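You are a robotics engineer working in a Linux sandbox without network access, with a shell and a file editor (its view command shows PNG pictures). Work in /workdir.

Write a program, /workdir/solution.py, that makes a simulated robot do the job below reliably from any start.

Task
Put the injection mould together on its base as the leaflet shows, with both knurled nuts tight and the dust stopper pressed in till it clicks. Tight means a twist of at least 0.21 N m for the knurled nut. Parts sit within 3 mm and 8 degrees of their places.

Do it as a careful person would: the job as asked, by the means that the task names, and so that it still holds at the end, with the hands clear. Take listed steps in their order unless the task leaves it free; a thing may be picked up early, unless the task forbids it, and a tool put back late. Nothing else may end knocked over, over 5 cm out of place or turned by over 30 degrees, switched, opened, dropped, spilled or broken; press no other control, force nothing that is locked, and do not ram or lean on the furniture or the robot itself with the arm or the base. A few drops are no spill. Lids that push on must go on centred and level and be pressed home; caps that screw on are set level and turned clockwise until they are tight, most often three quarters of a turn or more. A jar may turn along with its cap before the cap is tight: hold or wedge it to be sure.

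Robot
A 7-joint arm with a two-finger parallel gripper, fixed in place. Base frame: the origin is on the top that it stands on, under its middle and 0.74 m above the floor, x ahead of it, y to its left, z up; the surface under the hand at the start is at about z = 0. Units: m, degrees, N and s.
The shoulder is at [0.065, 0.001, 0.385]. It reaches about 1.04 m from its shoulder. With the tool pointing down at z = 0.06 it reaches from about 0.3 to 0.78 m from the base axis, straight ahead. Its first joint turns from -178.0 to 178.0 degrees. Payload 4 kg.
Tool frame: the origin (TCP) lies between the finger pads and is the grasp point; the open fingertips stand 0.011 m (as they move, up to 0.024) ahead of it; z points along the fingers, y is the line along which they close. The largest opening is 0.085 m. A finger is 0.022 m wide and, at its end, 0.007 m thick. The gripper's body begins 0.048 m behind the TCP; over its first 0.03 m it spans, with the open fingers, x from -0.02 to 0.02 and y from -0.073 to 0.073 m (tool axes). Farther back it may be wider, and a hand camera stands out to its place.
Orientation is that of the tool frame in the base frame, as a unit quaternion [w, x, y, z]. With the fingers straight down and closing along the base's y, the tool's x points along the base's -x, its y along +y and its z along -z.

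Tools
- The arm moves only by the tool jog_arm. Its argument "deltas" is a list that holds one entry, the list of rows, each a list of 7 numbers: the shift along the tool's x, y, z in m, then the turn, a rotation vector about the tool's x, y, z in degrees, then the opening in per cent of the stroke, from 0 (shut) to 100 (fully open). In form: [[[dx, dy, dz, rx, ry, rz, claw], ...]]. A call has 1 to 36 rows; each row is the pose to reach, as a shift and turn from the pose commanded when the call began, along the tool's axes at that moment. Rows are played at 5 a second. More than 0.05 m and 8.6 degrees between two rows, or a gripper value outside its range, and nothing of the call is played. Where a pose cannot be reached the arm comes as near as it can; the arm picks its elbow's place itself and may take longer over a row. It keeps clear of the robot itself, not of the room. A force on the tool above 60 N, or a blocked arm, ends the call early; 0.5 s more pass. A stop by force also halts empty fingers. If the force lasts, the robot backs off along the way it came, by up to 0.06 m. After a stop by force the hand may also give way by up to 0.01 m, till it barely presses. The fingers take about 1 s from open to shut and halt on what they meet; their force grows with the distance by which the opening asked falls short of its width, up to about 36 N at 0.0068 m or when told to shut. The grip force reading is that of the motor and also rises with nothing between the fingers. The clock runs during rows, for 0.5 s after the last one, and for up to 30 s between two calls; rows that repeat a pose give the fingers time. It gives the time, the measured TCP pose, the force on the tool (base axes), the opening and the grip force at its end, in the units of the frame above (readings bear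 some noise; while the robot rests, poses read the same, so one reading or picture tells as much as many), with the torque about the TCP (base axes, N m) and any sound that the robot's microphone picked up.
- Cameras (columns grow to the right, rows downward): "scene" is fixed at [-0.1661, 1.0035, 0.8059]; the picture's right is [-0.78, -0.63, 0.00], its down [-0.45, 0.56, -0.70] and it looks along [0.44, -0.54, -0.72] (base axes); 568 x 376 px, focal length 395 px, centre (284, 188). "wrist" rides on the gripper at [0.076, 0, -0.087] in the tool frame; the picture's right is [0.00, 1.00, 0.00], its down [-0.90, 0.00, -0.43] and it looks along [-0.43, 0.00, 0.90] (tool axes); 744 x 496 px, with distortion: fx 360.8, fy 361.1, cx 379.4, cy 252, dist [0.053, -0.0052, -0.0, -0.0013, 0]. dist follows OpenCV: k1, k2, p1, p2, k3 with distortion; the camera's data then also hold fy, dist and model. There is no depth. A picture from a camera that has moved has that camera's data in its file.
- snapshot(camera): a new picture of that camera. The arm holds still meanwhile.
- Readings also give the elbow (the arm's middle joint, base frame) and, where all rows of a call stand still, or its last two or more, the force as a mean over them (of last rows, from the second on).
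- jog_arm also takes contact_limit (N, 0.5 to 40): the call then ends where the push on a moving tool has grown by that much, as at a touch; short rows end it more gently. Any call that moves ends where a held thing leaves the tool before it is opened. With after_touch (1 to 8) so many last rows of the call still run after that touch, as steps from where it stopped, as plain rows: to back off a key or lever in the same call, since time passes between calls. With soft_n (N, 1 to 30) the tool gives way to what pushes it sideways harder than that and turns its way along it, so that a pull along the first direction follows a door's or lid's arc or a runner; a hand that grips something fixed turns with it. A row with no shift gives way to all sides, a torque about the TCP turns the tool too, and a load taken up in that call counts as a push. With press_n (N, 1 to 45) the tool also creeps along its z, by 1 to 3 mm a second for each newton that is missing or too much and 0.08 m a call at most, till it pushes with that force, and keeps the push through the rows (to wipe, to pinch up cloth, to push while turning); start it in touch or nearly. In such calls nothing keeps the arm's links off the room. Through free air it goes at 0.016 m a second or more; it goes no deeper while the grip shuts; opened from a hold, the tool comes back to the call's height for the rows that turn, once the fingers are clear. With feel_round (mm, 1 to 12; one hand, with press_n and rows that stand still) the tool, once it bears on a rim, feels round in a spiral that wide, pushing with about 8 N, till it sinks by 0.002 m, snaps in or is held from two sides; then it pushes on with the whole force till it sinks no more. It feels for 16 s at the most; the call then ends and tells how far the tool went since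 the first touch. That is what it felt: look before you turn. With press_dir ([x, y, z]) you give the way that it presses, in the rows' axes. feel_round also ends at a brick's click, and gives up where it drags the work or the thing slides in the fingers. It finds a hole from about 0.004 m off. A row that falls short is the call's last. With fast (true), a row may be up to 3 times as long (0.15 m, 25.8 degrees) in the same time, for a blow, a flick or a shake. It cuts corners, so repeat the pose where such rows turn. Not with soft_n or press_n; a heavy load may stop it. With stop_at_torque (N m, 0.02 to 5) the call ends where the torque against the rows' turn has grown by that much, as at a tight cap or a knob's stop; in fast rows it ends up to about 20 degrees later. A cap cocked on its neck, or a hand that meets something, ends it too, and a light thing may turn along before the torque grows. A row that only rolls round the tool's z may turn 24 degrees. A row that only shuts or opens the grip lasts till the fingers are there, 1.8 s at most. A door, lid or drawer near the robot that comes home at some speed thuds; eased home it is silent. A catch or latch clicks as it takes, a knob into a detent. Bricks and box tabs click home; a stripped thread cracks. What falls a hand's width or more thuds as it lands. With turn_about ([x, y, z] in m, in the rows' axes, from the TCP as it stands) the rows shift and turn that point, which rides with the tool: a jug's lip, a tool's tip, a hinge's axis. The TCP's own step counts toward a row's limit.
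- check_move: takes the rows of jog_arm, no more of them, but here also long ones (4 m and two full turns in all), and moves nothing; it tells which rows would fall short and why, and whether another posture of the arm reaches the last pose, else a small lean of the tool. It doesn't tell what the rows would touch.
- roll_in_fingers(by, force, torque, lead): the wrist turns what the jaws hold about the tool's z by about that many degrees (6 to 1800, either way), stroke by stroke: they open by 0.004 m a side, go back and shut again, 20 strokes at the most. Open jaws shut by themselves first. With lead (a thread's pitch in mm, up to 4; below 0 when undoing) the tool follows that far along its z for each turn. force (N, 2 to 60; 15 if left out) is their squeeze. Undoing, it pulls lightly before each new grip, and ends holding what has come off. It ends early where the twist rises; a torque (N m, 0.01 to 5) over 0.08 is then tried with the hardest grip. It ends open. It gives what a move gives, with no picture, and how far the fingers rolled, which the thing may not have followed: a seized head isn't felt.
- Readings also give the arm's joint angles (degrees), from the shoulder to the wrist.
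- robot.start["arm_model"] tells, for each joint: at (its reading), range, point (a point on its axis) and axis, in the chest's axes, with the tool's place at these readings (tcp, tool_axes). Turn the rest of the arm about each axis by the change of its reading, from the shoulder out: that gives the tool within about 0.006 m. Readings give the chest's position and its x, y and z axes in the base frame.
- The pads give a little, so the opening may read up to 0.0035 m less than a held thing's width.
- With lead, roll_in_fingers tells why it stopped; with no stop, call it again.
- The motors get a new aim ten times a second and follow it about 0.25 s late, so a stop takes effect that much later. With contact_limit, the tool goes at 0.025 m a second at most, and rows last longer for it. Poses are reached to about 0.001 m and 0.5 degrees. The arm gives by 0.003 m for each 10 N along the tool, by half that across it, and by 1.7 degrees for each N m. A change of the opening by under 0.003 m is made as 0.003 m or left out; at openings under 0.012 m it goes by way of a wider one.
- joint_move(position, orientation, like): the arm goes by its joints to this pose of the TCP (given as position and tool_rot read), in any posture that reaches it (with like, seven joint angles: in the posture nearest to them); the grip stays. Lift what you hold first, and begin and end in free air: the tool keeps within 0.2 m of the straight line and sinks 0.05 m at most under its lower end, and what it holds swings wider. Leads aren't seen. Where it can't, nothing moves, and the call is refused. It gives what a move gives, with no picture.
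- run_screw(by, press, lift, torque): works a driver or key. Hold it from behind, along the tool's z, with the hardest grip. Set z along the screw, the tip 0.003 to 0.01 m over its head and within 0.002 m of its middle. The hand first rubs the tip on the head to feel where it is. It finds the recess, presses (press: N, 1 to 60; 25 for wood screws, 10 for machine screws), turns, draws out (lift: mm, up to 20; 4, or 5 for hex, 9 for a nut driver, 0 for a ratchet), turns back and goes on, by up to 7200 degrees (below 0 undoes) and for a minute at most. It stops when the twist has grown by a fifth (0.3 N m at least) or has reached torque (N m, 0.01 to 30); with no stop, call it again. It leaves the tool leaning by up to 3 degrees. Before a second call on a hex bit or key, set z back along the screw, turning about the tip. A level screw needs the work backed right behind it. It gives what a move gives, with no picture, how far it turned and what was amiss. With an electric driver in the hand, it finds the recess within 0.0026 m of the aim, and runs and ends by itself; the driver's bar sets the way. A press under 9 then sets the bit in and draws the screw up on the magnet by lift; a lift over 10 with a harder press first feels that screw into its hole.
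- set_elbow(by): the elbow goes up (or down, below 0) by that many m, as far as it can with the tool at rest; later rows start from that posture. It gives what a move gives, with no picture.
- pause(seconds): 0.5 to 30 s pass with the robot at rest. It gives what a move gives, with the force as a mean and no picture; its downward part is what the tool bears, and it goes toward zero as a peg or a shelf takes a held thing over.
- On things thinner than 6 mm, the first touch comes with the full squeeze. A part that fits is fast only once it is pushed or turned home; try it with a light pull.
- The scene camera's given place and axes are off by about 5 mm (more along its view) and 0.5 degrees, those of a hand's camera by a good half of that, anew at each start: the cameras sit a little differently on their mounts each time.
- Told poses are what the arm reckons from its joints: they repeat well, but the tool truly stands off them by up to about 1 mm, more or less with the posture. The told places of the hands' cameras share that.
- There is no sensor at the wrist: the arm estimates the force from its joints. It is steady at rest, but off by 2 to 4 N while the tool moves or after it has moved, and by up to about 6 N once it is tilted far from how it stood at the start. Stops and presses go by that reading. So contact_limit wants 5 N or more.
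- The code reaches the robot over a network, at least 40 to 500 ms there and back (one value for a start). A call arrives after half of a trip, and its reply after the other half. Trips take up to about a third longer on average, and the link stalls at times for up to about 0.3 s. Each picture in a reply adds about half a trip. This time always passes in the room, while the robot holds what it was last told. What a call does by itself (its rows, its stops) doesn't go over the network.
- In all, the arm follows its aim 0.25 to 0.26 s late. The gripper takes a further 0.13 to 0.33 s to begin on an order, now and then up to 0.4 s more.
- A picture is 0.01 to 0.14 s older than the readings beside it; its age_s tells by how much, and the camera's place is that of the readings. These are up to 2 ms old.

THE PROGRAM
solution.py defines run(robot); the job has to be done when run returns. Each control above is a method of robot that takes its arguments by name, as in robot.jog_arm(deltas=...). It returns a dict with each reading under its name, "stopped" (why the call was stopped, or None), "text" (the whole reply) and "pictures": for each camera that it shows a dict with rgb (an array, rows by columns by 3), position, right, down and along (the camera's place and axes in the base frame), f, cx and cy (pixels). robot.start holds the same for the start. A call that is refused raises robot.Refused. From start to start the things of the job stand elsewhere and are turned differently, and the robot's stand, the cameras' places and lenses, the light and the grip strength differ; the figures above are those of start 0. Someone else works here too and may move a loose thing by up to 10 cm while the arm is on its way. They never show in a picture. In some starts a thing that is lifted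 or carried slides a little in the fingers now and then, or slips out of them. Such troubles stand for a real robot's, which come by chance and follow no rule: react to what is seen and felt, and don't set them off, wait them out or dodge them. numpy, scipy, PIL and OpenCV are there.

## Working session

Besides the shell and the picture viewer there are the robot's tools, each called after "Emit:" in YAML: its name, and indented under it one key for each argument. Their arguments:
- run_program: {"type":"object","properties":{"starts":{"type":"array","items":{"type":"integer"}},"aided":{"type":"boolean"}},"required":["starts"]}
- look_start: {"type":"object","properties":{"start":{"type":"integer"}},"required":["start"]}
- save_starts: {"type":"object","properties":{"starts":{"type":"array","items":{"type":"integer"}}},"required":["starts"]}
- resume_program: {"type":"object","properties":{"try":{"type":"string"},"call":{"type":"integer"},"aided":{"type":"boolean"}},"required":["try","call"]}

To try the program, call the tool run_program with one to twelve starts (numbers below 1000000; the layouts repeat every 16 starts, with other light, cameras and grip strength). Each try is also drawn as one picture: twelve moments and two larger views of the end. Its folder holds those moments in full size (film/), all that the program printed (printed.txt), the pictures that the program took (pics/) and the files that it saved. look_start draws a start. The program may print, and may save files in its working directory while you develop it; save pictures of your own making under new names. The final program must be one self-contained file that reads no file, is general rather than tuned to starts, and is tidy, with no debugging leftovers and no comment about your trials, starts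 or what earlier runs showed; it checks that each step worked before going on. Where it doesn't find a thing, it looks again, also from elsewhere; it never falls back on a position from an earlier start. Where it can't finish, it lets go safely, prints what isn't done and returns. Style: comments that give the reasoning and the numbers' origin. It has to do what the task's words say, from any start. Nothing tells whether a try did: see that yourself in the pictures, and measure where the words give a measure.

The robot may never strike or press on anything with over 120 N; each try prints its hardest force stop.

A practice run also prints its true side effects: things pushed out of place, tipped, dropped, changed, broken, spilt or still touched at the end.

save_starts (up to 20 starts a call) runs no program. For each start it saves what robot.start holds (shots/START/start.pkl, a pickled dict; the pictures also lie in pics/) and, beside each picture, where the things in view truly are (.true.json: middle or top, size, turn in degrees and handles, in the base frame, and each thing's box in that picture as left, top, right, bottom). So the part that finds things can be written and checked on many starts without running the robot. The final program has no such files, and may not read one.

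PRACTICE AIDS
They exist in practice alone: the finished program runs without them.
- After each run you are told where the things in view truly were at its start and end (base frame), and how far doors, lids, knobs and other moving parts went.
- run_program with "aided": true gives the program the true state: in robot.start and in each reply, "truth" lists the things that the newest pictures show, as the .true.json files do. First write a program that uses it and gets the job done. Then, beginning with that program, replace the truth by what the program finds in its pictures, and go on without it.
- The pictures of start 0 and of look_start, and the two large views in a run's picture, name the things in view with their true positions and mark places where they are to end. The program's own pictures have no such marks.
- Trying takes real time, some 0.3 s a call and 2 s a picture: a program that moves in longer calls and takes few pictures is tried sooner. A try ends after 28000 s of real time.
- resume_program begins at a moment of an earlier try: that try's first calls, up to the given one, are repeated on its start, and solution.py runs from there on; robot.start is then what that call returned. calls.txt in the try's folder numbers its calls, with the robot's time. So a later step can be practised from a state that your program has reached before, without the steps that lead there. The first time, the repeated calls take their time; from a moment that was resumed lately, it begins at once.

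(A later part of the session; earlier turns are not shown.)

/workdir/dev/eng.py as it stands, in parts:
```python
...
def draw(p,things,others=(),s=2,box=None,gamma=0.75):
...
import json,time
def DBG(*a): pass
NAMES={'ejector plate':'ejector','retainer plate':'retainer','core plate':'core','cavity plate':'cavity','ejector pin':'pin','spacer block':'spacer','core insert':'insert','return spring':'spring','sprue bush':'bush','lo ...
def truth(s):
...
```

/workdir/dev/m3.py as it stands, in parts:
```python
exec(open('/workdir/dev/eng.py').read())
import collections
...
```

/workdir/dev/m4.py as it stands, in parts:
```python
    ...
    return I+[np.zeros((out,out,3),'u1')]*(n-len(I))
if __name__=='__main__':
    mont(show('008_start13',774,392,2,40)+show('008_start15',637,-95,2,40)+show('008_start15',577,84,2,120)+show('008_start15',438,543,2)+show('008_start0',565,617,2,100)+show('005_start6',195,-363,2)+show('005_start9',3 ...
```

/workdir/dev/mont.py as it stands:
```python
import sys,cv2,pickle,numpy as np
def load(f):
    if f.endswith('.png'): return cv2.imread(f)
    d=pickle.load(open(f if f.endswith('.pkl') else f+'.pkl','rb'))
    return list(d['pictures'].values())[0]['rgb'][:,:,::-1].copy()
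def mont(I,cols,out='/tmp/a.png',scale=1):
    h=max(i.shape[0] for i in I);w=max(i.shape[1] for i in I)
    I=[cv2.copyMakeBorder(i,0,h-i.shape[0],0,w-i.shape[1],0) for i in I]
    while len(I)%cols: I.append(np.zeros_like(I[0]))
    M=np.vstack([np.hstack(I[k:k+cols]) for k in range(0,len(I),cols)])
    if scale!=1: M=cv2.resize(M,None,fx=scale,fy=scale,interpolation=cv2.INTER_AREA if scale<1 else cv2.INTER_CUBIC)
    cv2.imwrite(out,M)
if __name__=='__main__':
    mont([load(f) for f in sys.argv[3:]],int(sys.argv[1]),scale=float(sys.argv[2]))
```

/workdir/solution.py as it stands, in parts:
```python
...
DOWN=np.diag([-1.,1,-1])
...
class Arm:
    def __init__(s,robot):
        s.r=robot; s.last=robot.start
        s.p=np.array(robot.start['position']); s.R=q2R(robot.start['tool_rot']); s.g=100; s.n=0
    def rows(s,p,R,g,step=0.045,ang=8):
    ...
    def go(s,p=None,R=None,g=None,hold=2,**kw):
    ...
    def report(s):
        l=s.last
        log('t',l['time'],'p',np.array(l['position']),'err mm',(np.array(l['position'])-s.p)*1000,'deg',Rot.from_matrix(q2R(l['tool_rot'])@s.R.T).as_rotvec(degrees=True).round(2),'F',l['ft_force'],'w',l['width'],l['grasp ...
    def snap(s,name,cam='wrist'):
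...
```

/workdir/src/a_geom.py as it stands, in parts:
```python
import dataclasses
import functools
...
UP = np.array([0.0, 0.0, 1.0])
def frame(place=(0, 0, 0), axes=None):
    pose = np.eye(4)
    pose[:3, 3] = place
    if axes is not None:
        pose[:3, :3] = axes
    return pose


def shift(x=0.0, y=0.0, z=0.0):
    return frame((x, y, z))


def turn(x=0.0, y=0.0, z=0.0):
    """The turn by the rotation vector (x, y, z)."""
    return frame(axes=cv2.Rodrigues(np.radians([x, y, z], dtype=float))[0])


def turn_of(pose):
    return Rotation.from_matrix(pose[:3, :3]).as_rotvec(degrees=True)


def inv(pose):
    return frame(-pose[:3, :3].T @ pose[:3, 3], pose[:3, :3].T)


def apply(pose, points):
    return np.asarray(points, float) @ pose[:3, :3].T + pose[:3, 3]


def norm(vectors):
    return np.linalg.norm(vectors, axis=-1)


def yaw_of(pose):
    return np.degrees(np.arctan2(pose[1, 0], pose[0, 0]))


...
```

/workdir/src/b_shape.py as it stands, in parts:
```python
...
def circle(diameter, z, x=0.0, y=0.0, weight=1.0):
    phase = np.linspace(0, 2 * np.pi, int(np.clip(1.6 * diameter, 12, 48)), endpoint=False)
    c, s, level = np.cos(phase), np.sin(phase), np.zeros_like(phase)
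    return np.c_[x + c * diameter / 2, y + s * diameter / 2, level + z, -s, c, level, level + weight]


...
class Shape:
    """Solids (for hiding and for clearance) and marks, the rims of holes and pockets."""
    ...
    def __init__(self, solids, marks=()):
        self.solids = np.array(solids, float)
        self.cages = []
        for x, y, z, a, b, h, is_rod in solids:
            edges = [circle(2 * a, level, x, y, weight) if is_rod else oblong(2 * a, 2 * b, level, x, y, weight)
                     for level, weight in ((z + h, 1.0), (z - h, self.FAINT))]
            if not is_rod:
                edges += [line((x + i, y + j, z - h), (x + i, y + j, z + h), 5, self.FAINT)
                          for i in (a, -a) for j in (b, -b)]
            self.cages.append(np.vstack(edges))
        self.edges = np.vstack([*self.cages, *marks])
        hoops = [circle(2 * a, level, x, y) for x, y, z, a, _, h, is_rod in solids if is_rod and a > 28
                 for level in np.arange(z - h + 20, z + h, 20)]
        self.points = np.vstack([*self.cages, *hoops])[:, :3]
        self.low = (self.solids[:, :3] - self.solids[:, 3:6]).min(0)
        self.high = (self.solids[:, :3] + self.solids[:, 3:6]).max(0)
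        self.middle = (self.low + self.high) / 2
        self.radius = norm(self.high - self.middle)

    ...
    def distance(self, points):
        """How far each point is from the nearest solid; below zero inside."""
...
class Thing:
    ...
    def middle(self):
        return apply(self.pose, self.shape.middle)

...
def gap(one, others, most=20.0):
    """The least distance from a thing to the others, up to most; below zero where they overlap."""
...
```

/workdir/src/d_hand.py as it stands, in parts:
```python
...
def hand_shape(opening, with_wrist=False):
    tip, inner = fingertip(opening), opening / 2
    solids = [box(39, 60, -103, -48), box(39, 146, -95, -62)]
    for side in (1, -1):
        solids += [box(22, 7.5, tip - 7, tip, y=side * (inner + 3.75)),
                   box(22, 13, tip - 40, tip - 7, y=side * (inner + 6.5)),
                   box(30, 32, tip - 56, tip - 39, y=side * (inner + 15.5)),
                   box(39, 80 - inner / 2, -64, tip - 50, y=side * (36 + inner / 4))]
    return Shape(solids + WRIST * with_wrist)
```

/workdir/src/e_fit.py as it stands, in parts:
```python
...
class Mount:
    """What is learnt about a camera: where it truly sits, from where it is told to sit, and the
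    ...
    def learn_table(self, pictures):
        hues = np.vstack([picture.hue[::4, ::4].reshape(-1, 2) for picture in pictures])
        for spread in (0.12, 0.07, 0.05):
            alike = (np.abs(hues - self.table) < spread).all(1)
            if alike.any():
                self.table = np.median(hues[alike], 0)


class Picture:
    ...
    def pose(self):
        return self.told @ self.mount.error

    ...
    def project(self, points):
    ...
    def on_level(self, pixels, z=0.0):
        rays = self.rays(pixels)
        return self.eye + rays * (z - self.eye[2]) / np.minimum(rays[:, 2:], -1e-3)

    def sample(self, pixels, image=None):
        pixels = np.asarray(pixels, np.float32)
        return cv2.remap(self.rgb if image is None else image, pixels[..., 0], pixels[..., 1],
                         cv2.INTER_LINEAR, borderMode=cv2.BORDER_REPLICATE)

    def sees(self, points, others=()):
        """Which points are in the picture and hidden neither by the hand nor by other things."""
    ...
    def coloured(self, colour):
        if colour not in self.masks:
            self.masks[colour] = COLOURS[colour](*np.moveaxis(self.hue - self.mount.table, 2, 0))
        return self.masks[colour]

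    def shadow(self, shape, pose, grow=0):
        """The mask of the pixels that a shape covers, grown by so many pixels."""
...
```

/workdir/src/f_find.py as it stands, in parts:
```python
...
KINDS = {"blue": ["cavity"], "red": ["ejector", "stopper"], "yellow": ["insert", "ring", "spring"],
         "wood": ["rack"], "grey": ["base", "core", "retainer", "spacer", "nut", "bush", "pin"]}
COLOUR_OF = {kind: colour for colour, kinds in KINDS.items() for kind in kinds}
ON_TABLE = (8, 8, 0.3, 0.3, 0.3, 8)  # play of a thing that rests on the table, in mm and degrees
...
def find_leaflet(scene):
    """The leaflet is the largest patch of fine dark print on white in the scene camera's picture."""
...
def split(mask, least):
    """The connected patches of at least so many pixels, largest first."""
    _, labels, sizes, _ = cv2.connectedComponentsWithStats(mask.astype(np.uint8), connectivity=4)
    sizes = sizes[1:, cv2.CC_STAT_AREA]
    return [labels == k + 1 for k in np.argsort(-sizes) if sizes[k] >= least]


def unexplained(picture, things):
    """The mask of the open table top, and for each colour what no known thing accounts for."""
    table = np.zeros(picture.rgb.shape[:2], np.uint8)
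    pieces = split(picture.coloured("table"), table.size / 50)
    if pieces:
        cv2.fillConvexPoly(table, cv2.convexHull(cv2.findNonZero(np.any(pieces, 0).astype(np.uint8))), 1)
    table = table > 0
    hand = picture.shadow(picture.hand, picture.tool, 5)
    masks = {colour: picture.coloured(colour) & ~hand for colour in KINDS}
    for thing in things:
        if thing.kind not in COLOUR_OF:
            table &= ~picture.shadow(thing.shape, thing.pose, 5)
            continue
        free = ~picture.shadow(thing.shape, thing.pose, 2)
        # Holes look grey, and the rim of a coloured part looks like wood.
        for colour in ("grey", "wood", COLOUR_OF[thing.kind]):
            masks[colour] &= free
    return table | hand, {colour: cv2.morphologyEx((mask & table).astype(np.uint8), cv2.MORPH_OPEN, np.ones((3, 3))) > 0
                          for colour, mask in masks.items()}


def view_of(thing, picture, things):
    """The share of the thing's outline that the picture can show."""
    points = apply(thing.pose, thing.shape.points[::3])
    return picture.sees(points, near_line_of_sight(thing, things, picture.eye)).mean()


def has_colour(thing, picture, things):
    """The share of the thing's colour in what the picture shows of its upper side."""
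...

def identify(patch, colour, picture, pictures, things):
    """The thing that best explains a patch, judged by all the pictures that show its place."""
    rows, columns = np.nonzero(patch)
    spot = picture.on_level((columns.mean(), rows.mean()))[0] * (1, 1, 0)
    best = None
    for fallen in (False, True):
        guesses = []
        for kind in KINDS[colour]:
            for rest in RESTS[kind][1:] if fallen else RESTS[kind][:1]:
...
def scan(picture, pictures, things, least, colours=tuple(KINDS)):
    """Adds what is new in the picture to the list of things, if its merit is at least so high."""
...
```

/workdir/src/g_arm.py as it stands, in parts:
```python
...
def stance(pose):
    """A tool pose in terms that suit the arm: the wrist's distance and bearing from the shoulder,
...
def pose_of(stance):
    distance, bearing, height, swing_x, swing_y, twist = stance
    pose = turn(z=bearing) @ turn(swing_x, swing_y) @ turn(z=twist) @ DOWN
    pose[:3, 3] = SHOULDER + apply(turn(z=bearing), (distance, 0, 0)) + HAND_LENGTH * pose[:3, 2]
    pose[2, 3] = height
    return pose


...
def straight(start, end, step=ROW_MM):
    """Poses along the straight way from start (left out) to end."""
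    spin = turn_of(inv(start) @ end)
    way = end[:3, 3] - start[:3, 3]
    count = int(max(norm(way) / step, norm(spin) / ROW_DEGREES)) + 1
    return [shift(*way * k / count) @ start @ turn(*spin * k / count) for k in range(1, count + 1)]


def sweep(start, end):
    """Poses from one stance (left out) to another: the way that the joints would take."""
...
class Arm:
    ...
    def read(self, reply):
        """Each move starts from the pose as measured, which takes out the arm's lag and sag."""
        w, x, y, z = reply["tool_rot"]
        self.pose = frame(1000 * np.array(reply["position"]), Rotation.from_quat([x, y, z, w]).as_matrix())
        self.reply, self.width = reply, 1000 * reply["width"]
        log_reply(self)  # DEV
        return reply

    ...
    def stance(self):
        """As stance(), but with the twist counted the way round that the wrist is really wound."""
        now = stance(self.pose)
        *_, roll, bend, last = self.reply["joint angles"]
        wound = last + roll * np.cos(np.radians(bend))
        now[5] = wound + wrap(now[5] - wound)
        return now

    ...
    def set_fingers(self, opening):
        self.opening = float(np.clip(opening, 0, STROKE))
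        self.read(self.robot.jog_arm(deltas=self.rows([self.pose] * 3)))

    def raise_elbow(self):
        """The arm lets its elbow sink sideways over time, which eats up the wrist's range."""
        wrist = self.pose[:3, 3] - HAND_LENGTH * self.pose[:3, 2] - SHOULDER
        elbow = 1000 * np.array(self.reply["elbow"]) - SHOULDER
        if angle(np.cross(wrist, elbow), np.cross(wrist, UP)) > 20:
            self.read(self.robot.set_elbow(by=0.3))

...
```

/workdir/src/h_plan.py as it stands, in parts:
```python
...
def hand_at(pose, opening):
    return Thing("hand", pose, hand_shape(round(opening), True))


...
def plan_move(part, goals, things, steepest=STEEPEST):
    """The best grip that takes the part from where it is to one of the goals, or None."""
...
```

```bash
cd /workdir; python - <<'E'
s=open('src/f_find.py').read()
s=s.replace('''    hand = picture.shadow(picture.hand, picture.tool, 5)
''','''    hand = picture.shadow(picture.hand, picture.tool, 5) | picture.shadow(SHAPES["stand"], np.eye(4), 2)
''').replace('''        if thing.kind not in COLOUR_OF:
            table &= ~picture.shadow(thing.shape, thing.pose, 5)
            continue
        free = ~picture.shadow(thing.shape, thing.pose, 2)
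        # Holes look grey, and the rim of a coloured part looks like wood.
        for colour in ("grey", "wood", COLOUR_OF[thing.kind]):
            masks[colour] &= free
''','''        if thing.kind in ("leaflet", "prop"):
            table &= ~picture.shadow(thing.shape, thing.pose, 5)
        elif thing.kind in COLOUR_OF:
            free = ~picture.shadow(thing.shape, thing.pose, 2)
            # Holes look grey, and the rim of a coloured part looks like wood.
            for colour in ("grey", "wood", COLOUR_OF[thing.kind]):
                masks[colour] &= free
''')
open('src/f_find.py','w').write(s)
s=open('src/b_shape.py').read()
s=s.replace("        self.solids = np.array(solids, float)\n","        self.solids, self.marks = np.array(solids, float), marks\n")
s+='''

def joined(things):
    """Things that are square with the first of them, as one."""
    solids, marks = [], []
    for thing in things:
        place = (inv(things[0].pose) @ thing.pose)[:3, 3]
        solids += [solid + np.r_[place, np.zeros(4)] for solid in thing.shape.solids]
        marks += [mark + np.r_[place, np.zeros(4)] for mark in thing.shape.marks]
    return Thing(things[0].kind, things[0].pose, Shape(solids, marks))
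'''
open('src/b_shape.py','w').write(s)
E
cat > src/i_job.py <<'E'


# ---------------------------------------------------------------------------------------------
# The job.
# ---------------------------------------------------------------------------------------------
# The leaflet's steps: the part, the part that locates it, and its seat in the base's frame.
STEPS = ([("spacer", "base", (x, 0, 18)) for x in POSTS] + [("ejector", "base", (0, 0, 18))]
         + [("pin", "ejector", (x, y, 25)) for x, y in PINS] + [("retainer", "base", (0, 0, 30))]
         + [("spring", "base", (x, 0, 40)) for x in GUIDES] + [("core", "base", (0, 0, 70))]
         + [("insert", "core", (x, 0, 81)) for x in POCKETS] + [("cavity", "base", (0, 0, 90))]
         + [("nut", "base", (x, 0, 108)) for x in POSTS] + [("bush", "cavity", (0, 0, 90))]
         + [("ring", "bush", (0, 0, 108)), ("stopper", "bush", (0, 0, 116))])
NEEDED = collections.Counter([kind for kind, _, _ in STEPS] + ["base", "rack"])


class Trouble(Exception):
    """A move did not work out; the step can be tried again."""


class Job:
    def __init__(self, robot):
        self.robot, self.arm = robot, Arm(robot)
        self.things = [Thing("stand", np.eye(4))]
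        self.mould = []      # the base and the parts on it
        self.racked = {}     # the pins in the rack, with their holes
        self.pictures = []
        self.held, self.grip = None, None  # the part in the fingers, and its pose in the tool's frame

    def known(self, kind):
        return [thing for thing in self.things if thing.kind == kind]

    def loose(self, kind):
        return [thing for thing in self.known(kind) if thing not in self.mould]

    # ----- moving about -----

    def room(self, pose, most):
        """The free space round the hand and what it holds, with the tool at this pose."""
        others = [thing for thing in self.things if thing is not self.held]
        movers = [hand_at(pose, self.arm.width)]
        if self.held:
            movers.append(Thing(self.held.kind, pose @ self.grip))
        return min(min(gap(mover, others, most), mover.lowest - 40) for mover in movers)

    def travel(self, goal):
        """Up as far as is needed to clear everything, across, and down to the goal."""
        start, end = self.arm.stance, stance(goal)
        if norm((inv(self.arm.pose) @ goal)[:3, 3]) < 12 and abs(start[5] - end[5]) < 10:
            poses = straight(self.arm.pose, goal)
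        else:
            for height in np.arange(min(start[2], end[2]), 480, 15):
                up, over = start.copy(), end.copy()
                up[2], over[2] = max(start[2], height), max(end[2], height)
                across = sweep(up, over)
                if all(self.room(pose, 15) > 12 for pose in [pose_of(up), *across]):
                    break
            poses = sweep(start, up) * int(up[2] > start[2]) + across + sweep(over, end) * int(over[2] > end[2])
        if not self.arm.play(poses):
            raise Trouble("the arm did not get there")
        self.arm.raise_elbow()

    def look(self):
        picture = self.arm.look()
        if self.held:
            self.held.pose = self.arm.pose @ self.grip
        return picture

    # ----- finding things -----

    def survey(self):
        """Two arcs of views over the part of the table that the scene camera faces."""
        scene = Picture(self.robot.start["pictures"]["scene"])
        x, y, _ = scene.on_level(scene.centre)[0] - SHOULDER
        bearing = np.degrees(np.arctan2(y, x))
        arcs = [[(reach, np.clip(bearing + off, -100, 100), height, 0, swing, 0) for off in offs]
                for reach, height, swing, offs in ((280, 310, -10, (-70, -35, 0, 35, 70)),
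                                                   (385, 340, -35, (56, 28, 0, -28, -56)))]
        if self.arm.stance[1] > bearing:
            arcs = [arc[::-1] for arc in arcs]
        pictures = []
        for view in arcs[0] + arcs[1]:
            self.travel(pose_of(view))
            pictures.append(self.look())
        return pictures

    def take_stock(self):
        scene = Picture(self.robot.start["pictures"]["scene"])
        self.set_leaflet(scene)
        self.pictures = pictures = self.survey()
        self.arm.mount.learn_table(pictures)
        fixed = list(self.things)
        for picture in pictures:
            scan(picture, [picture], self.things, 0.4, ("blue", "red", "wood"))
            picture.guesses.clear()
        marks = [thing for thing in self.things if thing.kind in ("cavity", "ejector", "rack")]
        self.things = fixed + marks
        fit(marks, pictures, ON_TABLE, fixed, (8, 6, 4, 3, 2, 1.5), mount=self.arm.mount)
        fit(marks, [scene], [0.01] * 6, fixed, (6, 5, 4, 3, 2, 1.5), mount=scene.mount)
        self.set_leaflet(scene)
        for least in (0.55, 0.42, 0.3):
            for picture in pictures:
                scan(picture, pictures, self.things, least)
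        base = max(self.known("base"), key=lambda thing: thing.merit)
        self.mould = [base]
        rack = max(self.known("rack"), key=lambda thing: thing.merit)
        self.racked = {Thing("pin", rack.pose @ shift(x, 0, 10)): x for x in RACK_HOLES}
        self.things += list(self.racked)
        log_things(self.things)  # DEV
        # Close views from all sides fix the base, and the camera's seat on the hand.
        close = []
        views = [base.pose @ turn(z=yaw) @ shift(-20, 0, 190) @ DOWN for yaw in (0, 90, 180, 270)]
        for view in sorted(filter(reachable, views), key=lambda view: stance(view)[5]):
            self.travel(view)
            close.append(self.look())
        marks = [thing for thing in self.things if thing.kind in ("base", "cavity", "ejector", "core", "retainer", "ring")]
        marks = [thing for thing in marks if all(view_of(thing, picture, self.things) < 0.6 or has_colour(thing, picture, self.things) > 0.5 for picture in close)]
        quality = fit(marks, close + pictures, (3, 3, 0.5, 0.2, 0.2, 3), self.things, (4, 3, 2, 2, 1.5), mount=self.arm.mount)
        log('calibrated', np.round(quality, 2), self.arm.mount.error[:3, 3], turn_of(self.arm.mount.error), base.pose[:3, 3], turn_of(base.pose))  # DEV
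        self.pictures += close

    def set_leaflet(self, scene):
        leaflet = find_leaflet(scene)
        if leaflet:
            self.things = [thing for thing in self.things if thing.kind not in ("leaflet", "prop")]
            self.things += [leaflet, Thing("prop", leaflet.pose @ inv(RESTS["leaflet"][0]))]

    def refit(self, thing, picture):
        """Fits a loose thing anew; false if it is no longer there."""
        play = (3, 3, 0.2, 0.2, 0.2, 3) if thing.lean < 5 else (3, 3, 0.7, 3, 3, 6)
        before = thing.pose  # DEV
        edges = fit([thing], [picture], play, self.things, (6, 4, 3, 2, 1.5))[0]
        thing.merit = edges * min(1, 2 * has_colour(thing, picture, self.things))
        log('   refit', desc(thing), 'edges', round(edges, 2), 'moved', thing.pose[:3, 3] - before[:3, 3])  # DEV
        return thing.merit > 0.27

    def update(self, picture):
        """Brings what is known up to date with a new picture: things may have been moved."""
        for thing in list(self.things):
            if (thing.kind in COLOUR_OF and thing not in self.mould and thing not in self.racked
                    and view_of(thing, picture, self.things) > (0.4 if thing.kind == "rack" else 0.7)):
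                if not self.refit(thing, picture):
                    self.things.remove(thing)
        scan(picture, [picture], self.things, 0.4)
        for pin, x in self.racked.items():
            for rack in self.known("rack"):
                pin.pose = rack.pose @ shift(x, 0, 10)

    def fit_mould(self, picture):
        whole = joined(self.mould)
        before = whole.pose
        quality = fit([whole], [picture], (0.7, 0.7, 0.3, 0.1, 0.1, 0.3), self.things_but(self.mould), (3, 2, 1.5, 1.5))[0]
        log('   mould', round(quality, 2), (inv(before) @ whole.pose)[:3, 3], turn_of(inv(before) @ whole.pose))  # DEV
        return whole.pose @ inv(before)

    def things_but(self, left_out):
        return [thing for thing in self.things if thing not in left_out]

    def fit_held(self, picture):
        before = self.grip  # DEV
        quality = fit([self.held], [picture], (1.5, 0.5, 0.4, 0.3, 1.5, 0.5), self.things, axes=self.arm.pose[:3, :3])[0]
        self.grip = inv(self.arm.pose) @ self.held.pose
        log('   held', round(quality, 2), self.grip[:3, 3], 'moved', self.grip[:3, 3] - before[:3, 3], turn_of(self.grip @ inv(before)))  # DEV
        show(picture, [self.held], self.things)  # DEV
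        return quality

    # ----- handling parts -----

    def free_spots(self, part):
        """Bare places on the table, within easy reach, nearest to the part first."""
        spots = []
        others = self.things_but([part])
        ring = apply(np.eye(4), circle(2 * part.shape.radius + 40, 0)[::3, :3])
        for reach, bearing in itertools.product(range(360, 660, 30), range(-100, 101, 5)):
            spot = apply(turn(z=bearing), (reach, 0, 0)) + SHOULDER * (1, 1, 0)
            if all(other.shape.distance(apply(inv(other.pose), [spot + 10 * UP]))[0] > part.shape.radius + 40 for other in others):
                if any(picture.sees(spot + ring).all() and picture.sample(picture.project([spot + ring]), picture.coloured("table").astype(np.uint8)).all()
                       for picture in self.pictures):
                    spots.append(spot)
        return sorted(spots, key=lambda spot: norm(spot - part.middle))

    def plan(self, part, seat):
        """A move straight to the seat if there is one, else to where the part can be taken better."""
        plan = plan_move(part, [seat], self.things, 0 if part.kind == "nut" else STEEPEST)
        if plan:
            return plan, True
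        for spot in self.free_spots(part)[:3]:
            goals = [shift(*spot) @ turn(z=yaw) for yaw in ([0] if part.kind in ROUND else range(0, 180, 30))]
            goals = [goal for goal in goals if plan_move(Thing(part.kind, goal), [seat], self.things_but([part]), 0)]
            plan = goals and plan_move(part, goals, self.things)
            if plan:
                return plan, False
        raise Trouble(f"no way to take hold of the {part.kind}")

    def pick(self, kind, seat):
        arm = self.arm
        arm.set_fingers(STROKE)
        looked = False
        for _ in range(5):
            if not self.loose(kind):
                raise Trouble(f"no {kind} in sight")
            part = max(self.loose(kind), key=lambda thing: (thing.merit > 0.4, -norm(thing.middle - arm.pose[:3, 3])))
            plan, direct = self.plan(part, seat)
            target = plan.pick @ plan.tool
            hover = target @ shift(z=-HOVER)
            log(' plan', desc(part), 'direct', direct, 'stance', stance(target), 'put', stance(plan.put @ plan.tool), plan.width, plan.pick_opening, plan.put_opening)  # DEV
            if looked and norm(hover[:3, 3] - arm.pose[:3, 3]) < 25:
                break
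            self.travel(hover)
            picture = self.look()
            self.update(picture)
            show(picture, [part], self.things)  # DEV
            looked = True
        arm.opening = plan.pick_opening
        self.travel(hover)
        arm.set_fingers(plan.pick_opening)
        if not (arm.go(target @ shift(z=-6), 5, contact_limit=10) and arm.go(target, 2, contact_limit=10)):
            arm.go(hover)
            raise Trouble(f"something is in the way to the {kind}")
        arm.set_fingers(0)
        grip = inv(arm.pose) @ plan.pick
        log('   grasp', arm.width, 'off', grip[:3, 3] - inv(plan.tool)[:3, 3])  # DEV
        if abs(arm.width - plan.width + 1) > 3.5:
            arm.set_fingers(plan.pick_opening)
            arm.go(hover)
            raise Trouble(f"the fingers missed the {kind}")
        # The fingers have centred the part and turned it square with them.
        self.grip = inv(plan.tool)
        self.grip[[0, 2], 3] = grip[[0, 2], 3]
        self.held = part
        self.racked.pop(part, None)
        arm.go(shift(z=20) @ arm.pose, 5)
        arm.go(shift(z=30) @ arm.pose)
        self.fit_held(self.look())
        return plan, direct

    def release(self, plan):
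        arm = self.arm
        self.held.pose = arm.pose @ self.grip
        self.held = None
        arm.set_fingers(plan.put_opening)
        arm.go(arm.pose @ shift(z=-20), 7)
        arm.go(arm.pose @ shift(z=20 - HOVER))

    def put(self, plan, direct):
        arm, part = self.arm, self.held
        goal = plan.put
        lift = next(lift for lift in range(15, 200, 3) if gap(Thing(part.kind, shift(z=lift) @ goal), self.things_but([part])) > 7 or lift > 190)
        self.travel(shift(z=lift + 15) @ goal @ inv(self.grip))
        arm.go(shift(z=lift) @ goal @ inv(self.grip))
        picture = self.look()
        self.fit_held(picture)
        if direct:
            goal = self.fit_mould(picture) @ goal
            show(picture, [joined(self.mould)], [part])  # DEV
        arm.go(shift(z=lift - 3) @ goal @ inv(self.grip))
        log('   aligned', (inv(goal) @ arm.pose @ self.grip)[:3, 3], turn_of(inv(goal) @ arm.pose @ self.grip))  # DEV
        arm.go(shift(z=-2) @ goal @ inv(self.grip), 2.5, contact_limit=8)
        off = inv(goal) @ arm.pose @ self.grip
        log('   down', off[:3, 3], turn_of(off), arm.reply["stopped"])  # DEV
        if direct and part.kind == "nut":
            arm.read(self.robot.roll_in_fingers(by=1800, force=30, torque=0.3, lead=1.0))
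            log(arm.reply["text"])  # DEV
        elif off[2, 3] > 3:
            self.look()
            raise SystemExit("stuck")
        self.release(plan)
        if direct:
            part.pose = plan.put
            self.mould.append(part)
            arm.set_fingers(STROKE)
            picture = self.look()
            moved = self.fit_mould(picture)
            seen = Thing(part.kind, moved @ part.pose)
            quality = fit([seen], [picture], (0.4, 0.4, 2, 0.5, 0.5, 0.5), self.things_but([part]))[0]
            off = inv(moved @ part.pose) @ seen.pose
            log('   seated', round(quality, 2), off[:3, 3], turn_of(off))  # DEV
            show(picture, [seen], self.things_but([part]))  # DEV

    def run(self):
        if not self.mould:
            self.take_stock()
        for kind, _, place in STEPS[len(self.mould) - 1:]:
            save_state(self)  # DEV
            log('=====', kind, place)  # DEV
            direct = False
            while not direct:
                plan, direct = self.pick(kind, self.mould[0].pose @ shift(*place))
                self.put(plan, direct)


def run(robot):
    job = Job(robot)
    load_state(job)  # DEV
    job.run()
E
sed -i 's/^import dataclasses/import collections\nimport dataclasses/' src/a_geom.py
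cat > dev/hooks.py <<'E'
import pickle, time as _time, traceback as _tb
np.set_printoptions(precision=2,suppress=True,linewidth=220)
_LOG=open('log.txt','w'); _N=[0,0]
def log(*a): print(*a,file=_LOG,flush=True)
def DBG(*a): pass
def desc(t): return f"{t.kind:8s} {t.middle[0]:6.1f} {t.middle[1]:6.1f} {t.middle[2]:5.1f} yaw {yaw_of(t.pose):4.0f} tilt {t.lean:3.0f} m {t.merit:.2f}"
def log_things(T):
    for t in T: log('  thing',desc(t))
_STD=('time','position','tool_rot','ft_force','wrist_torque','width','grasp_force','joint angles','elbow','chest position','chest axes')
def log_reply(arm):
    r=arm.reply; extra=[l for l in r['text'].split('\n') if l.split(':')[0] not in _STD]
    log(f"      . t {r['time']:.1f} p {arm.pose[:3,3].round(1)} F {r['ft_force']} T {r.get('wrist_torque')} w {arm.width:.1f} g {r['grasp_force']} q {np.round(r['joint angles']).astype(int)}",'|'.join(extra),r['stopped'] or '')
def keep_picture(arm,data):
    _N[0]+=1; d=dict(data); d['rgb']=cv2.imencode('.png',np.asarray(data['rgb']))[1] if 0 else None
    pickle.dump((d,arm.pose,arm.width,arm.mount.error,arm.mount.table),open(f'p{_N[0]:03d}.pkl','wb')); log('      . picture',_N[0])
def show(p,things,others=()):
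    _N[1]+=1
    pickle.dump((_N[0],[(t.kind,t.pose,t.shape.solids,t.shape.marks) for t in things],[(t.kind,t.pose) for t in others if t not in things],p.mount.error),open(f'v{_N[1]:03d}.pkl','wb')); log('      . view',_N[1])
def save_state(job):
    T=job.things
    pickle.dump(([(t.kind,t.pose,t.merit) for t in T],[T.index(t) for t in job.mould],{T.index(t):x for t,x in job.racked.items()},job.arm.mount.error,job.arm.mount.table,job.arm.reply['time']),open(f'state{len(job.mould)-1:02d}.pkl','wb'))
def load_state(job):
    if STATE:
        L,m,r,job.arm.mount.error,job.arm.mount.table,_=pickle.loads(STATE)
        job.things=[Thing(k,p) for k,p,_ in L]
        for t,l in zip(job.things,L): t.merit=l[2]
        job.mould=[job.things[i] for i in m]; job.racked={job.things[i]:x for i,x in r.items()}
E
cat > dev/build.py <<'E'
import glob,sys,re,pickle
src=''.join(open(f).read() for f in sorted(glob.glob('/workdir/src/[a-z]_*.py')))
if sys.argv[1:]==['final']:
    src=''.join(l for l in src.splitlines(True) if not l.rstrip().endswith('# DEV'))
else:
    st=None
    if sys.argv[1:]:
        st=open(f'/workdir/runs/{sys.argv[1]}/state{int(sys.argv[2]):02d}.pkl','rb').read(); t=pickle.loads(st)[-1]
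        print('time',t); print(''.join(l for l in open(f'/workdir/runs/{sys.argv[1]}/calls.txt') if any(abs(float(x)-t)<1.5 for x in re.findall(r'\d+\.\d+',l)[:1]))[:900])
    src+='\n'+open('/workdir/dev/hooks.py').read()+f'\nSTATE={st!r}\n'
    src+='''
_run=run
def run(robot):
    try: _run(robot)
    except BaseException: log(_tb.format_exc()); print(_tb.format_exc()[-400:])
'''
open('/workdir/solution.py','w').write(src)
E
python - <<'E'
s=open('/workdir/dev/eng.py').read()
s=s.replace("def DBG(*a): pass","def DBG(*a): pass\ndef log(*a): print(*a)")
open('/workdir/dev/eng.py','w').write(s)
E
python dev/build.py; python dev/m3.py 008_start0 | head -1; python dev/m6.py 7 1; head -5 runs/008_start0/calls.txt | cut -c1-200
```

```text
008_start0 [ 1.7  -1.57 -4.13] [-0.04  0.07  0.15] t 8.4 {}
start 7
  spacer     0.2s r  341 w   56 open  68  68 tilt   0   0 twist  -29  -28 yaw in mould    0 [ 0.  -0.  60.1]
  spacer     0.3s r  263 w   56 open  68  68 tilt  30  30 twist   17  -16 yaw in mould    0 [20.5 -0.  53.9]
  ejector    0.0s r  415 w   56 open  68  68 tilt   0   0 twist   51  -24 yaw in mould    0 [ 0.  -0.  22.6]
  pin        0.1s r  666 w    6 open  18  18 tilt   0   0 twist   -2    6 yaw in mould   30 [ 0.  -0.  86.8]
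  pin        0.1s r  701 w    6 open  18  18 tilt   0   0 twist   -1   64 yaw in mould   90 [ 0.  -0.  86.8]
  pin        0.0s r  736 w    6 open  18  18 tilt   0   0 twist    1   -7 yaw in mould   15 [ 0.  -0.  86.8]
  pin        0.2s r  772 w    6 open  18  18 tilt   8   8 twist    3   71 yaw in mould   90 [-8.7 -0.  86.2]
  retainer   1.3s r  564 NONE
  spring     4.8s r  519 w   16 open  28  28 tilt   0   0 twist   25  -26 yaw in mould    0 [-2.5 -0.  42.8]
  spring     2.6s r  706 w   16 open  28  28 tilt   0   0 twist    6  -22 yaw in mould    0 [ 2.5 -0.  42.8]
  core       0.0s r  393 w   56 open  68  68 tilt   0   0 twist  -30  -24 yaw in mould    0 [ 0.  -0.  23.1]
  insert     0.7s r  531 w   21 open  33  33 tilt   0   0 twist   15   65 yaw in mould   90 [ 0.  -0.  37.6]
  insert     0.1s r  942 NONE
  cavity     0.1s r  297 w   56 open  68  68 tilt   8   7 twist  -63  -22 yaw in mould    0 [ 1.2 -0.  23. ]
  nut        0.6s r  687 w   29 open  41  41 tilt   0   0 twist   -4    2 yaw in mould   30 [ 0.  -0.  27.1]
  nut        1.0s r  806 NONE
  bush       1.4s r  760 w   26 open  38  38 tilt   0   0 twist   -6    6 yaw in mould   30 [ 0.  -0.  45.3]
  ring       0.6s r  943 w   52 open  64  64 tilt  37  38 twist    8  -40 yaw in mould    0 [-10.2  -0.   24.2]
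  stopper    1.1s r  600 w   20 open  32  32 tilt   0   0 twist   -6    6 yaw in mould   30 [ 0.  -0.  35.2]
start 1
  spacer     0.1s r  432 w   56 open  68  68 tilt   0   0 twist  -50  -34 yaw in mould   -0 [ 0.  -0.  60.1]
  spacer     0.8s r  266 w   56 open  68  68 tilt  37  38 twist  156  -40 yaw in mould   -0 [-21.5  -0.   50.6]
  ejector    0.0s r  458 w   56 open  68  68 tilt   0   0 twist   43  -30 yaw in mould   -0 [ 0.  -0.  22.6]
  pin        0.0s r  711 w    6 open  18  18 tilt   0   0 twist   -6    0 yaw in mould   30 [ 0.  -0.  86.8]
  pin        0.1s r  745 w    6 open  18  18 tilt   0   0 twist   -4   58 yaw in mould   90 [ 0.  -0.  86.8]
  pin        0.1s r  780 w    6 open  18  18 tilt   7   8 twist   -2    3 yaw in mould   30 [-8.7 -0.  86.2]
  pin        0.2s r  815 w    6 open  18  18 tilt  15  15 twist   -1   70 yaw in mould   90 [-17.3  -0.   84.5]
  retainer   1.3s r  565 NONE
  spring     2.8s r  526 w   16 open  28  28 tilt   0   0 twist   -1  -32 yaw in mould   -0 [-2.5 -0.  42.8]
  spring     4.1s r  599 w   16 open  28  28 tilt   0   0 twist   58  -27 yaw in mould   -0 [ 2.5 -0.  42.8]
  core       0.0s r  389 w   56 open  68  68 tilt   0   0 twist  -38  -30 yaw in mould   -0 [ 0.  -0.  23.1]
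  insert     0.2s r  875 w   35 open  47  47 tilt  22  23 twist  -42  -41 yaw in mould   -0 [-8.6 -0.  37.3]
  insert     1.4s r  674 w   35 open  47  47 tilt   0   0 twist   77  -28 yaw in mould   -0 [ 0.  -0.  36.5]
  cavity     0.0s r  495 w   56 open  68  68 tilt   0   0 twist   12  -30 yaw in mould   -0 [ 0.  -0.  23.1]
  nut        0.9s r  846 NONE
  nut        0.7s r  849 NONE
  bush       1.5s r  716 w   26 open  38  38 tilt   0   0 twist    1    0 yaw in mould   30 [ 0.  -0.  45.3]
  ring       0.1s r  675 w   52 open  64  64 tilt   0   0 twist    6  -30 yaw in mould   -0 [ 0.  -0.  23.4]
  stopper    1.1s r  674 w   20 open  32  32 tilt   0   0 twist   -4    0 yaw in mould   30 [ 0.  -0.  35.2]
1 1.1 s jog_arm
2 5.9 s jog_arm
3 7.8 s jog_arm
4 7.9 s snapshot
5 9.9 s jog_arm
```

```bash
cd /workdir; cat dev/e4.py; ls runs/006_start9 runs/004_start0 | tr '\n' ' '
```

```text
def run(robot):
    a=Arm(robot)
    c=robot.start['pictures']['scene']
    a.go([a.p[0],a.p[1],0.45])
    t=c['position']+c['along']*0.38+c['down']*0.09
    z=c['down']
    for i,(x,g) in enumerate(((c['right'],100),(-c['along'],100),(-c['along'],66),(-c['along'],30),(-c['along'],5))):
        R=np.c_[x,np.cross(z,x),z]
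        a.travel(t,R,g=g,hold=6); a.snap(f'hand{i}','scene')
    a.travel(*unpolar([0.45,30,0.3,0,0,0]),g=100)
    def at(T,d,tw,tilt,name):
        v=polar(T,NAT); v[3:]=[0,0,tw]; R=unpolar(v)[1]@Ry(tilt)
        p=np.array(T)-R@ALONG*d-R@CAM
        a.travel([a.p[0],a.p[1],max(0.2,a.p[2])],a.R,hold=0); a.travel([p[0],p[1],max(0.2,p[2])],R,hold=0); a.go(p,R); a.snap(name)
    B=[0.365,0.215,0.04]
    for i,(tw,tilt,d) in enumerate(((-130,0,.24),(-45,0,.24),(0,20,.22),(45,0,.24),(135,0,.24),(45,-25,.25))): at(B,d,tw,tilt,f'base{i}')
    for n,T,d in (('ej',(0.057,0.524,0.012),.15),('ret',(0.325,0.377,0.01),.15),('cav',(0.16,0.293,0.018),.17),('core',(0.234,0.055,0.02),.17),('sp',(0.157,0.395,0.05),.14),('ins',(0.501,0.145,0.02),.135),('ring',(0.525,0.059,0.012),.14),('nut',(0.518,0.248,0.016),.14),('spr',(0.7,0.218,0.03),.135),('bush',(0.55,0.445,0.03),.2),('rack',(0.58,0.382,0.04),.2)):
        for k,(tw,tilt) in enumerate(((0,20),(90,10))):
            if n in('bush',): tw+=90
            at(T,d,tw,tilt,f'{n}{k}')
runs/004_start0: base0.pkl base1.pkl base2.pkl base3.pkl base4.pkl base5.pkl base6.pkl base7.pkl bush0.pkl bush1.pkl calls.txt cav0.pkl cav1.pkl core0.pkl core1.pkl ej0.pkl ej1.pkl film film.png g0.pkl g100.pkl g20.pkl g35.pkl g50.pkl g66.pkl g8.pkl g80.pkl ins0.pkl ins1.pkl ins20.pkl ins21.pkl log.txt nut0.pkl nut1.pkl pics pin0.pkl pin1.pkl printed.txt ret0.pkl ret1.pkl ring0.pkl ring1.pkl scene0.pkl solution.py spring0.pkl spring1.pkl stand0.pkl  runs/006_start9: base0.pkl base1.pkl base2.pkl base3.pkl base4.pkl base5.pkl bush0.pkl bush1.pkl calls.txt cav0.pkl cav1.pkl core0.pkl core1.pkl ej0.pkl ej1.pkl film film.png hand0.pkl hand1.pkl hand2.pkl hand3.pkl hand4.pkl ins0.pkl ins1.pkl log.txt nut0.pkl nut1.pkl pics printed.txt rack0.pkl rack1.pkl ret0.pkl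 ret1.pkl ring0.pkl ring1.pkl solution.py sp0.pkl sp1.pkl spr0.pkl spr1.pkl 
```

```bash
cd /workdir; cat > dev/m7.py <<'E'
exec(open('/workdir/dev/eng.py').read())
I=[]
for i in (0,2,3,4):
    d=pickle.load(open(f'runs/006_start9/hand{i}.pkl','rb')); p=Picture(d['pictures']['scene']); r=d['pose']
    w,x,y,z=r['tool_rot']; tool=frame(1000*np.array(r['position']),Rotation.from_quat([x,y,z,w]).as_matrix())
    s=3.0; U,V=np.meshgrid(np.arange(-65,65,1/s),np.arange(-90,35,1/s))
    P=np.dstack([U*0-17,U,V]) if i else np.dstack([U,U*0+30,V])
    if i==0 and apply(inv(tool),p.eye)[1]<0: P[...,1]*=-1
    if i and apply(inv(tool),p.eye)[0]>0: P[...,0]*=-1
    im=p.sample(p.project(apply(tool,P)))[:,:,::-1]; im=(255*(im/255)**0.55).astype('u1').copy()
    for x,y,z,a,b,h,_ in hand_shape(round(r['width']*1000)).solids:
        if i==0: y,b=x,a
        cv2.rectangle(im,(int((y-b+65)*s),int((z-h+90)*s)),(int((y+b+65)*s),int((z+h+90)*s)),(0,255,0),1)
    I.append(im); print(r['width'])
mont(I,4)
E
python dev/m7.py
```

```text
0.0853
0.0564
0.0252
0.0043
```

View /tmp/a.png

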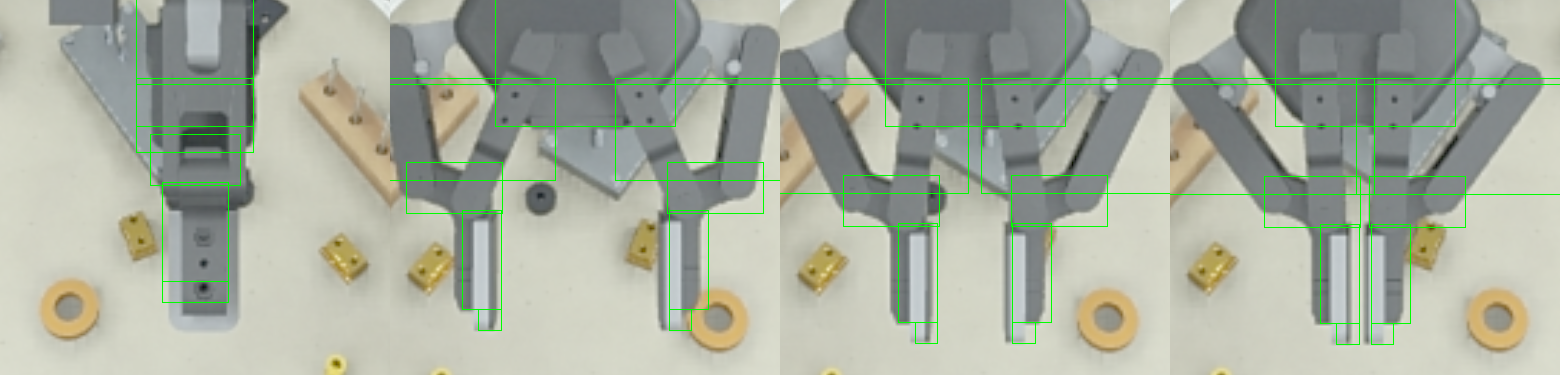

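```bash
cd /workdir; python - <<'E'
s=open('src/d_hand.py').read()
s=s.replace('''                   box(39, 80 - inner / 2, -64, tip - 50, y=side * (36 + inner / 4))]''','''                   box(39, 10 + 0.55 * inner, -64, tip - 50, y=side * (9 + 0.725 * inner)),
                   box(24, 34, -64, tip - 50, y=side * (inner + 29))]''')
open('src/d_hand.py','w').write(s)
E
python dev/m6.py 7 | grep -E 'ret|spr'; python dev/build.py
cat > dev/v.py <<'E'
exec(open('/workdir/dev/eng.py').read())
# v.py run cols size items...   item: vN (overlay crop), VN (overlay whole), pN (plain picture)
run=sys.argv[1]; cols=int(sys.argv[2]); size=int(sys.argv[3]); d=f'/workdir/runs/{run}'
def pic(n,err=None):
    data,tool,w,e,tb=pickle.load(open(f'{d}/p{n:03d}.pkl','rb')); M=Mount(); M.error=e if err is None else err; M.table=tb
    F=sorted(glob.glob(f'{d}/pics/*_wrist.json')); F=[f for f in F if not f.endswith('/000_wrist.json')]
    data['rgb']=cv2.imread(F[n-1].replace('.json','.png'))[:,:,::-1]
    return Picture(data,M,tool,w)
def item(a):
    n=int(a[1:])
    if a[0]=='p': im=draw(pic(n),[],s=1)
    else:
        k,T,O,e=pickle.load(open(f'{d}/v{n:03d}.pkl','rb')); p=pic(k,e)
        T=[Thing(a_,b,Shape(c,m)) for a_,b,c,m in T]; O=[Thing(*o) for o in O]
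        im=draw(p,T,O,s=3,box=size) if a[0]=='v' else draw(p,T+[o for o in O if o.kind!='stand'],s=2)
    k=size/max(im.shape[:2]); im=cv2.resize(im,None,fx=k,fy=k,interpolation=cv2.INTER_AREA); cv2.putText(im,a,(3,14),0,.5,(0,0,255),1); return im
if __name__=='__main__' and sys.argv[4:]: mont([item(a) for a in sys.argv[4:]],cols)
E
```

```text
  retainer   1.1s r  564 w   56 open  68  68 tilt   0   0 twist   49  -24 yaw in mould    0 [ 0.  -0.  22.8]
  spring     4.0s r  519 w   16 open  28  28 tilt   0   0 twist   10  -26 yaw in mould    0 [-2.5 -0.  42.8]
  spring     2.8s r  706 w   16 open  28  28 tilt   0   0 twist    6  -22 yaw in mould    0 [ 2.5 -0.  42.8]
```

Emit:
run_program:
  starts: [7]

```text
start 7: the program ran to its end; ended at 130 s after 71 calls; force stops 0; side effects: mould rail is still touched; picture: runs/009_start7/film.png
truly, at the start (base frame, m): ejector plate middle [0.238, 0.339, 0.006], turned -66.0 degrees; retainer plate middle [0.428, 0.367, 0.005], turned -86.0 degrees; core plate middle [0.392, 0.026, 0.01], turned 155.0 degrees; cavity plate middle [0.238, 0.176, 0.009], turned -27.0 degrees; ejector pin middle [0.591, 0.306, 0.048], turned -3.0 degrees; ejector pin middle [0.631, 0.304, 0.048], turned -3.0 degrees; ejector pin middle [0.671, 0.302, 0.048], turned -3.0 degrees; ejector pin middle [0.711, 0.3, 0.048], turned -3.0 degrees; spacer block middle [0.136, 0.313, 0.026], turned 47.0 degrees; return spring middle [0.573, 0.412, 0.015], turned 112.0 degrees; core insert middle [0.883, 0.326, 0.01], turned -25.0 degrees; spacer block middle [0.021, 0.261, 0.026], turned 126.0 degrees; return spring middle [0.446, 0.265, 0.015], turned 142.0 degrees; core insert middle [0.529, 0.035, 0.01], turned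 109.0 degrees; sprue bush middle [0.637, 0.413, 0.017], turned 67.0 degrees; locating ring middle [0.932, 0.139, 0.006], turned -8.0 degrees
truly, at the end (base frame, m): ejector plate middle [0.238, 0.339, 0.006], turned -66.0 degrees; retainer plate middle [0.428, 0.367, 0.005], turned -86.0 degrees; core plate middle [0.392, 0.026, 0.01], turned 155.0 degrees; cavity plate middle [0.238, 0.176, 0.009], turned -27.0 degrees; ejector pin middle [0.591, 0.306, 0.048], turned -3.0 degrees; ejector pin middle [0.631, 0.304, 0.048], turned -3.0 degrees; ejector pin middle [0.671, 0.302, 0.048], turned -3.0 degrees; ejector pin middle [0.711, 0.3, 0.048], turned -3.0 degrees; spacer block middle [0.406, 0.185, 0.046], turned 0.0 degrees; return spring middle [0.573, 0.412, 0.015], turned 112.0 degrees; core insert middle [0.883, 0.326, 0.01], turned -25.0 degrees; spacer block middle [0.546, 0.185, 0.079], turned 0.0 degrees; return spring middle [0.446, 0.265, 0.015], turned 142.0 degrees; core insert middle [0.529, 0.035, 0.01], turned 109.0 degrees; sprue bush middle [0.637, 0.413, 0.017], turned 67.0 degrees; locating ring middle [0.932, 0.139, 0.006], turned -8.0 degrees
Traceback (most recent call last):
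  File "solution.py", line 1196, in run
    try: _run(robot)
         ~~~~^^^^^^^
  File "solution.py", line 1162, in run
    job.run()
    ~~~~~~~^^
  File "solution.py", line 1156, in run
    self.put(plan, direct)
    ~~~~~~~~^^^^^^^^^^^^^^
  File "solution.py", line 1133, in put
    raise SystemExit("stuck")
SystemExit: stuck
```

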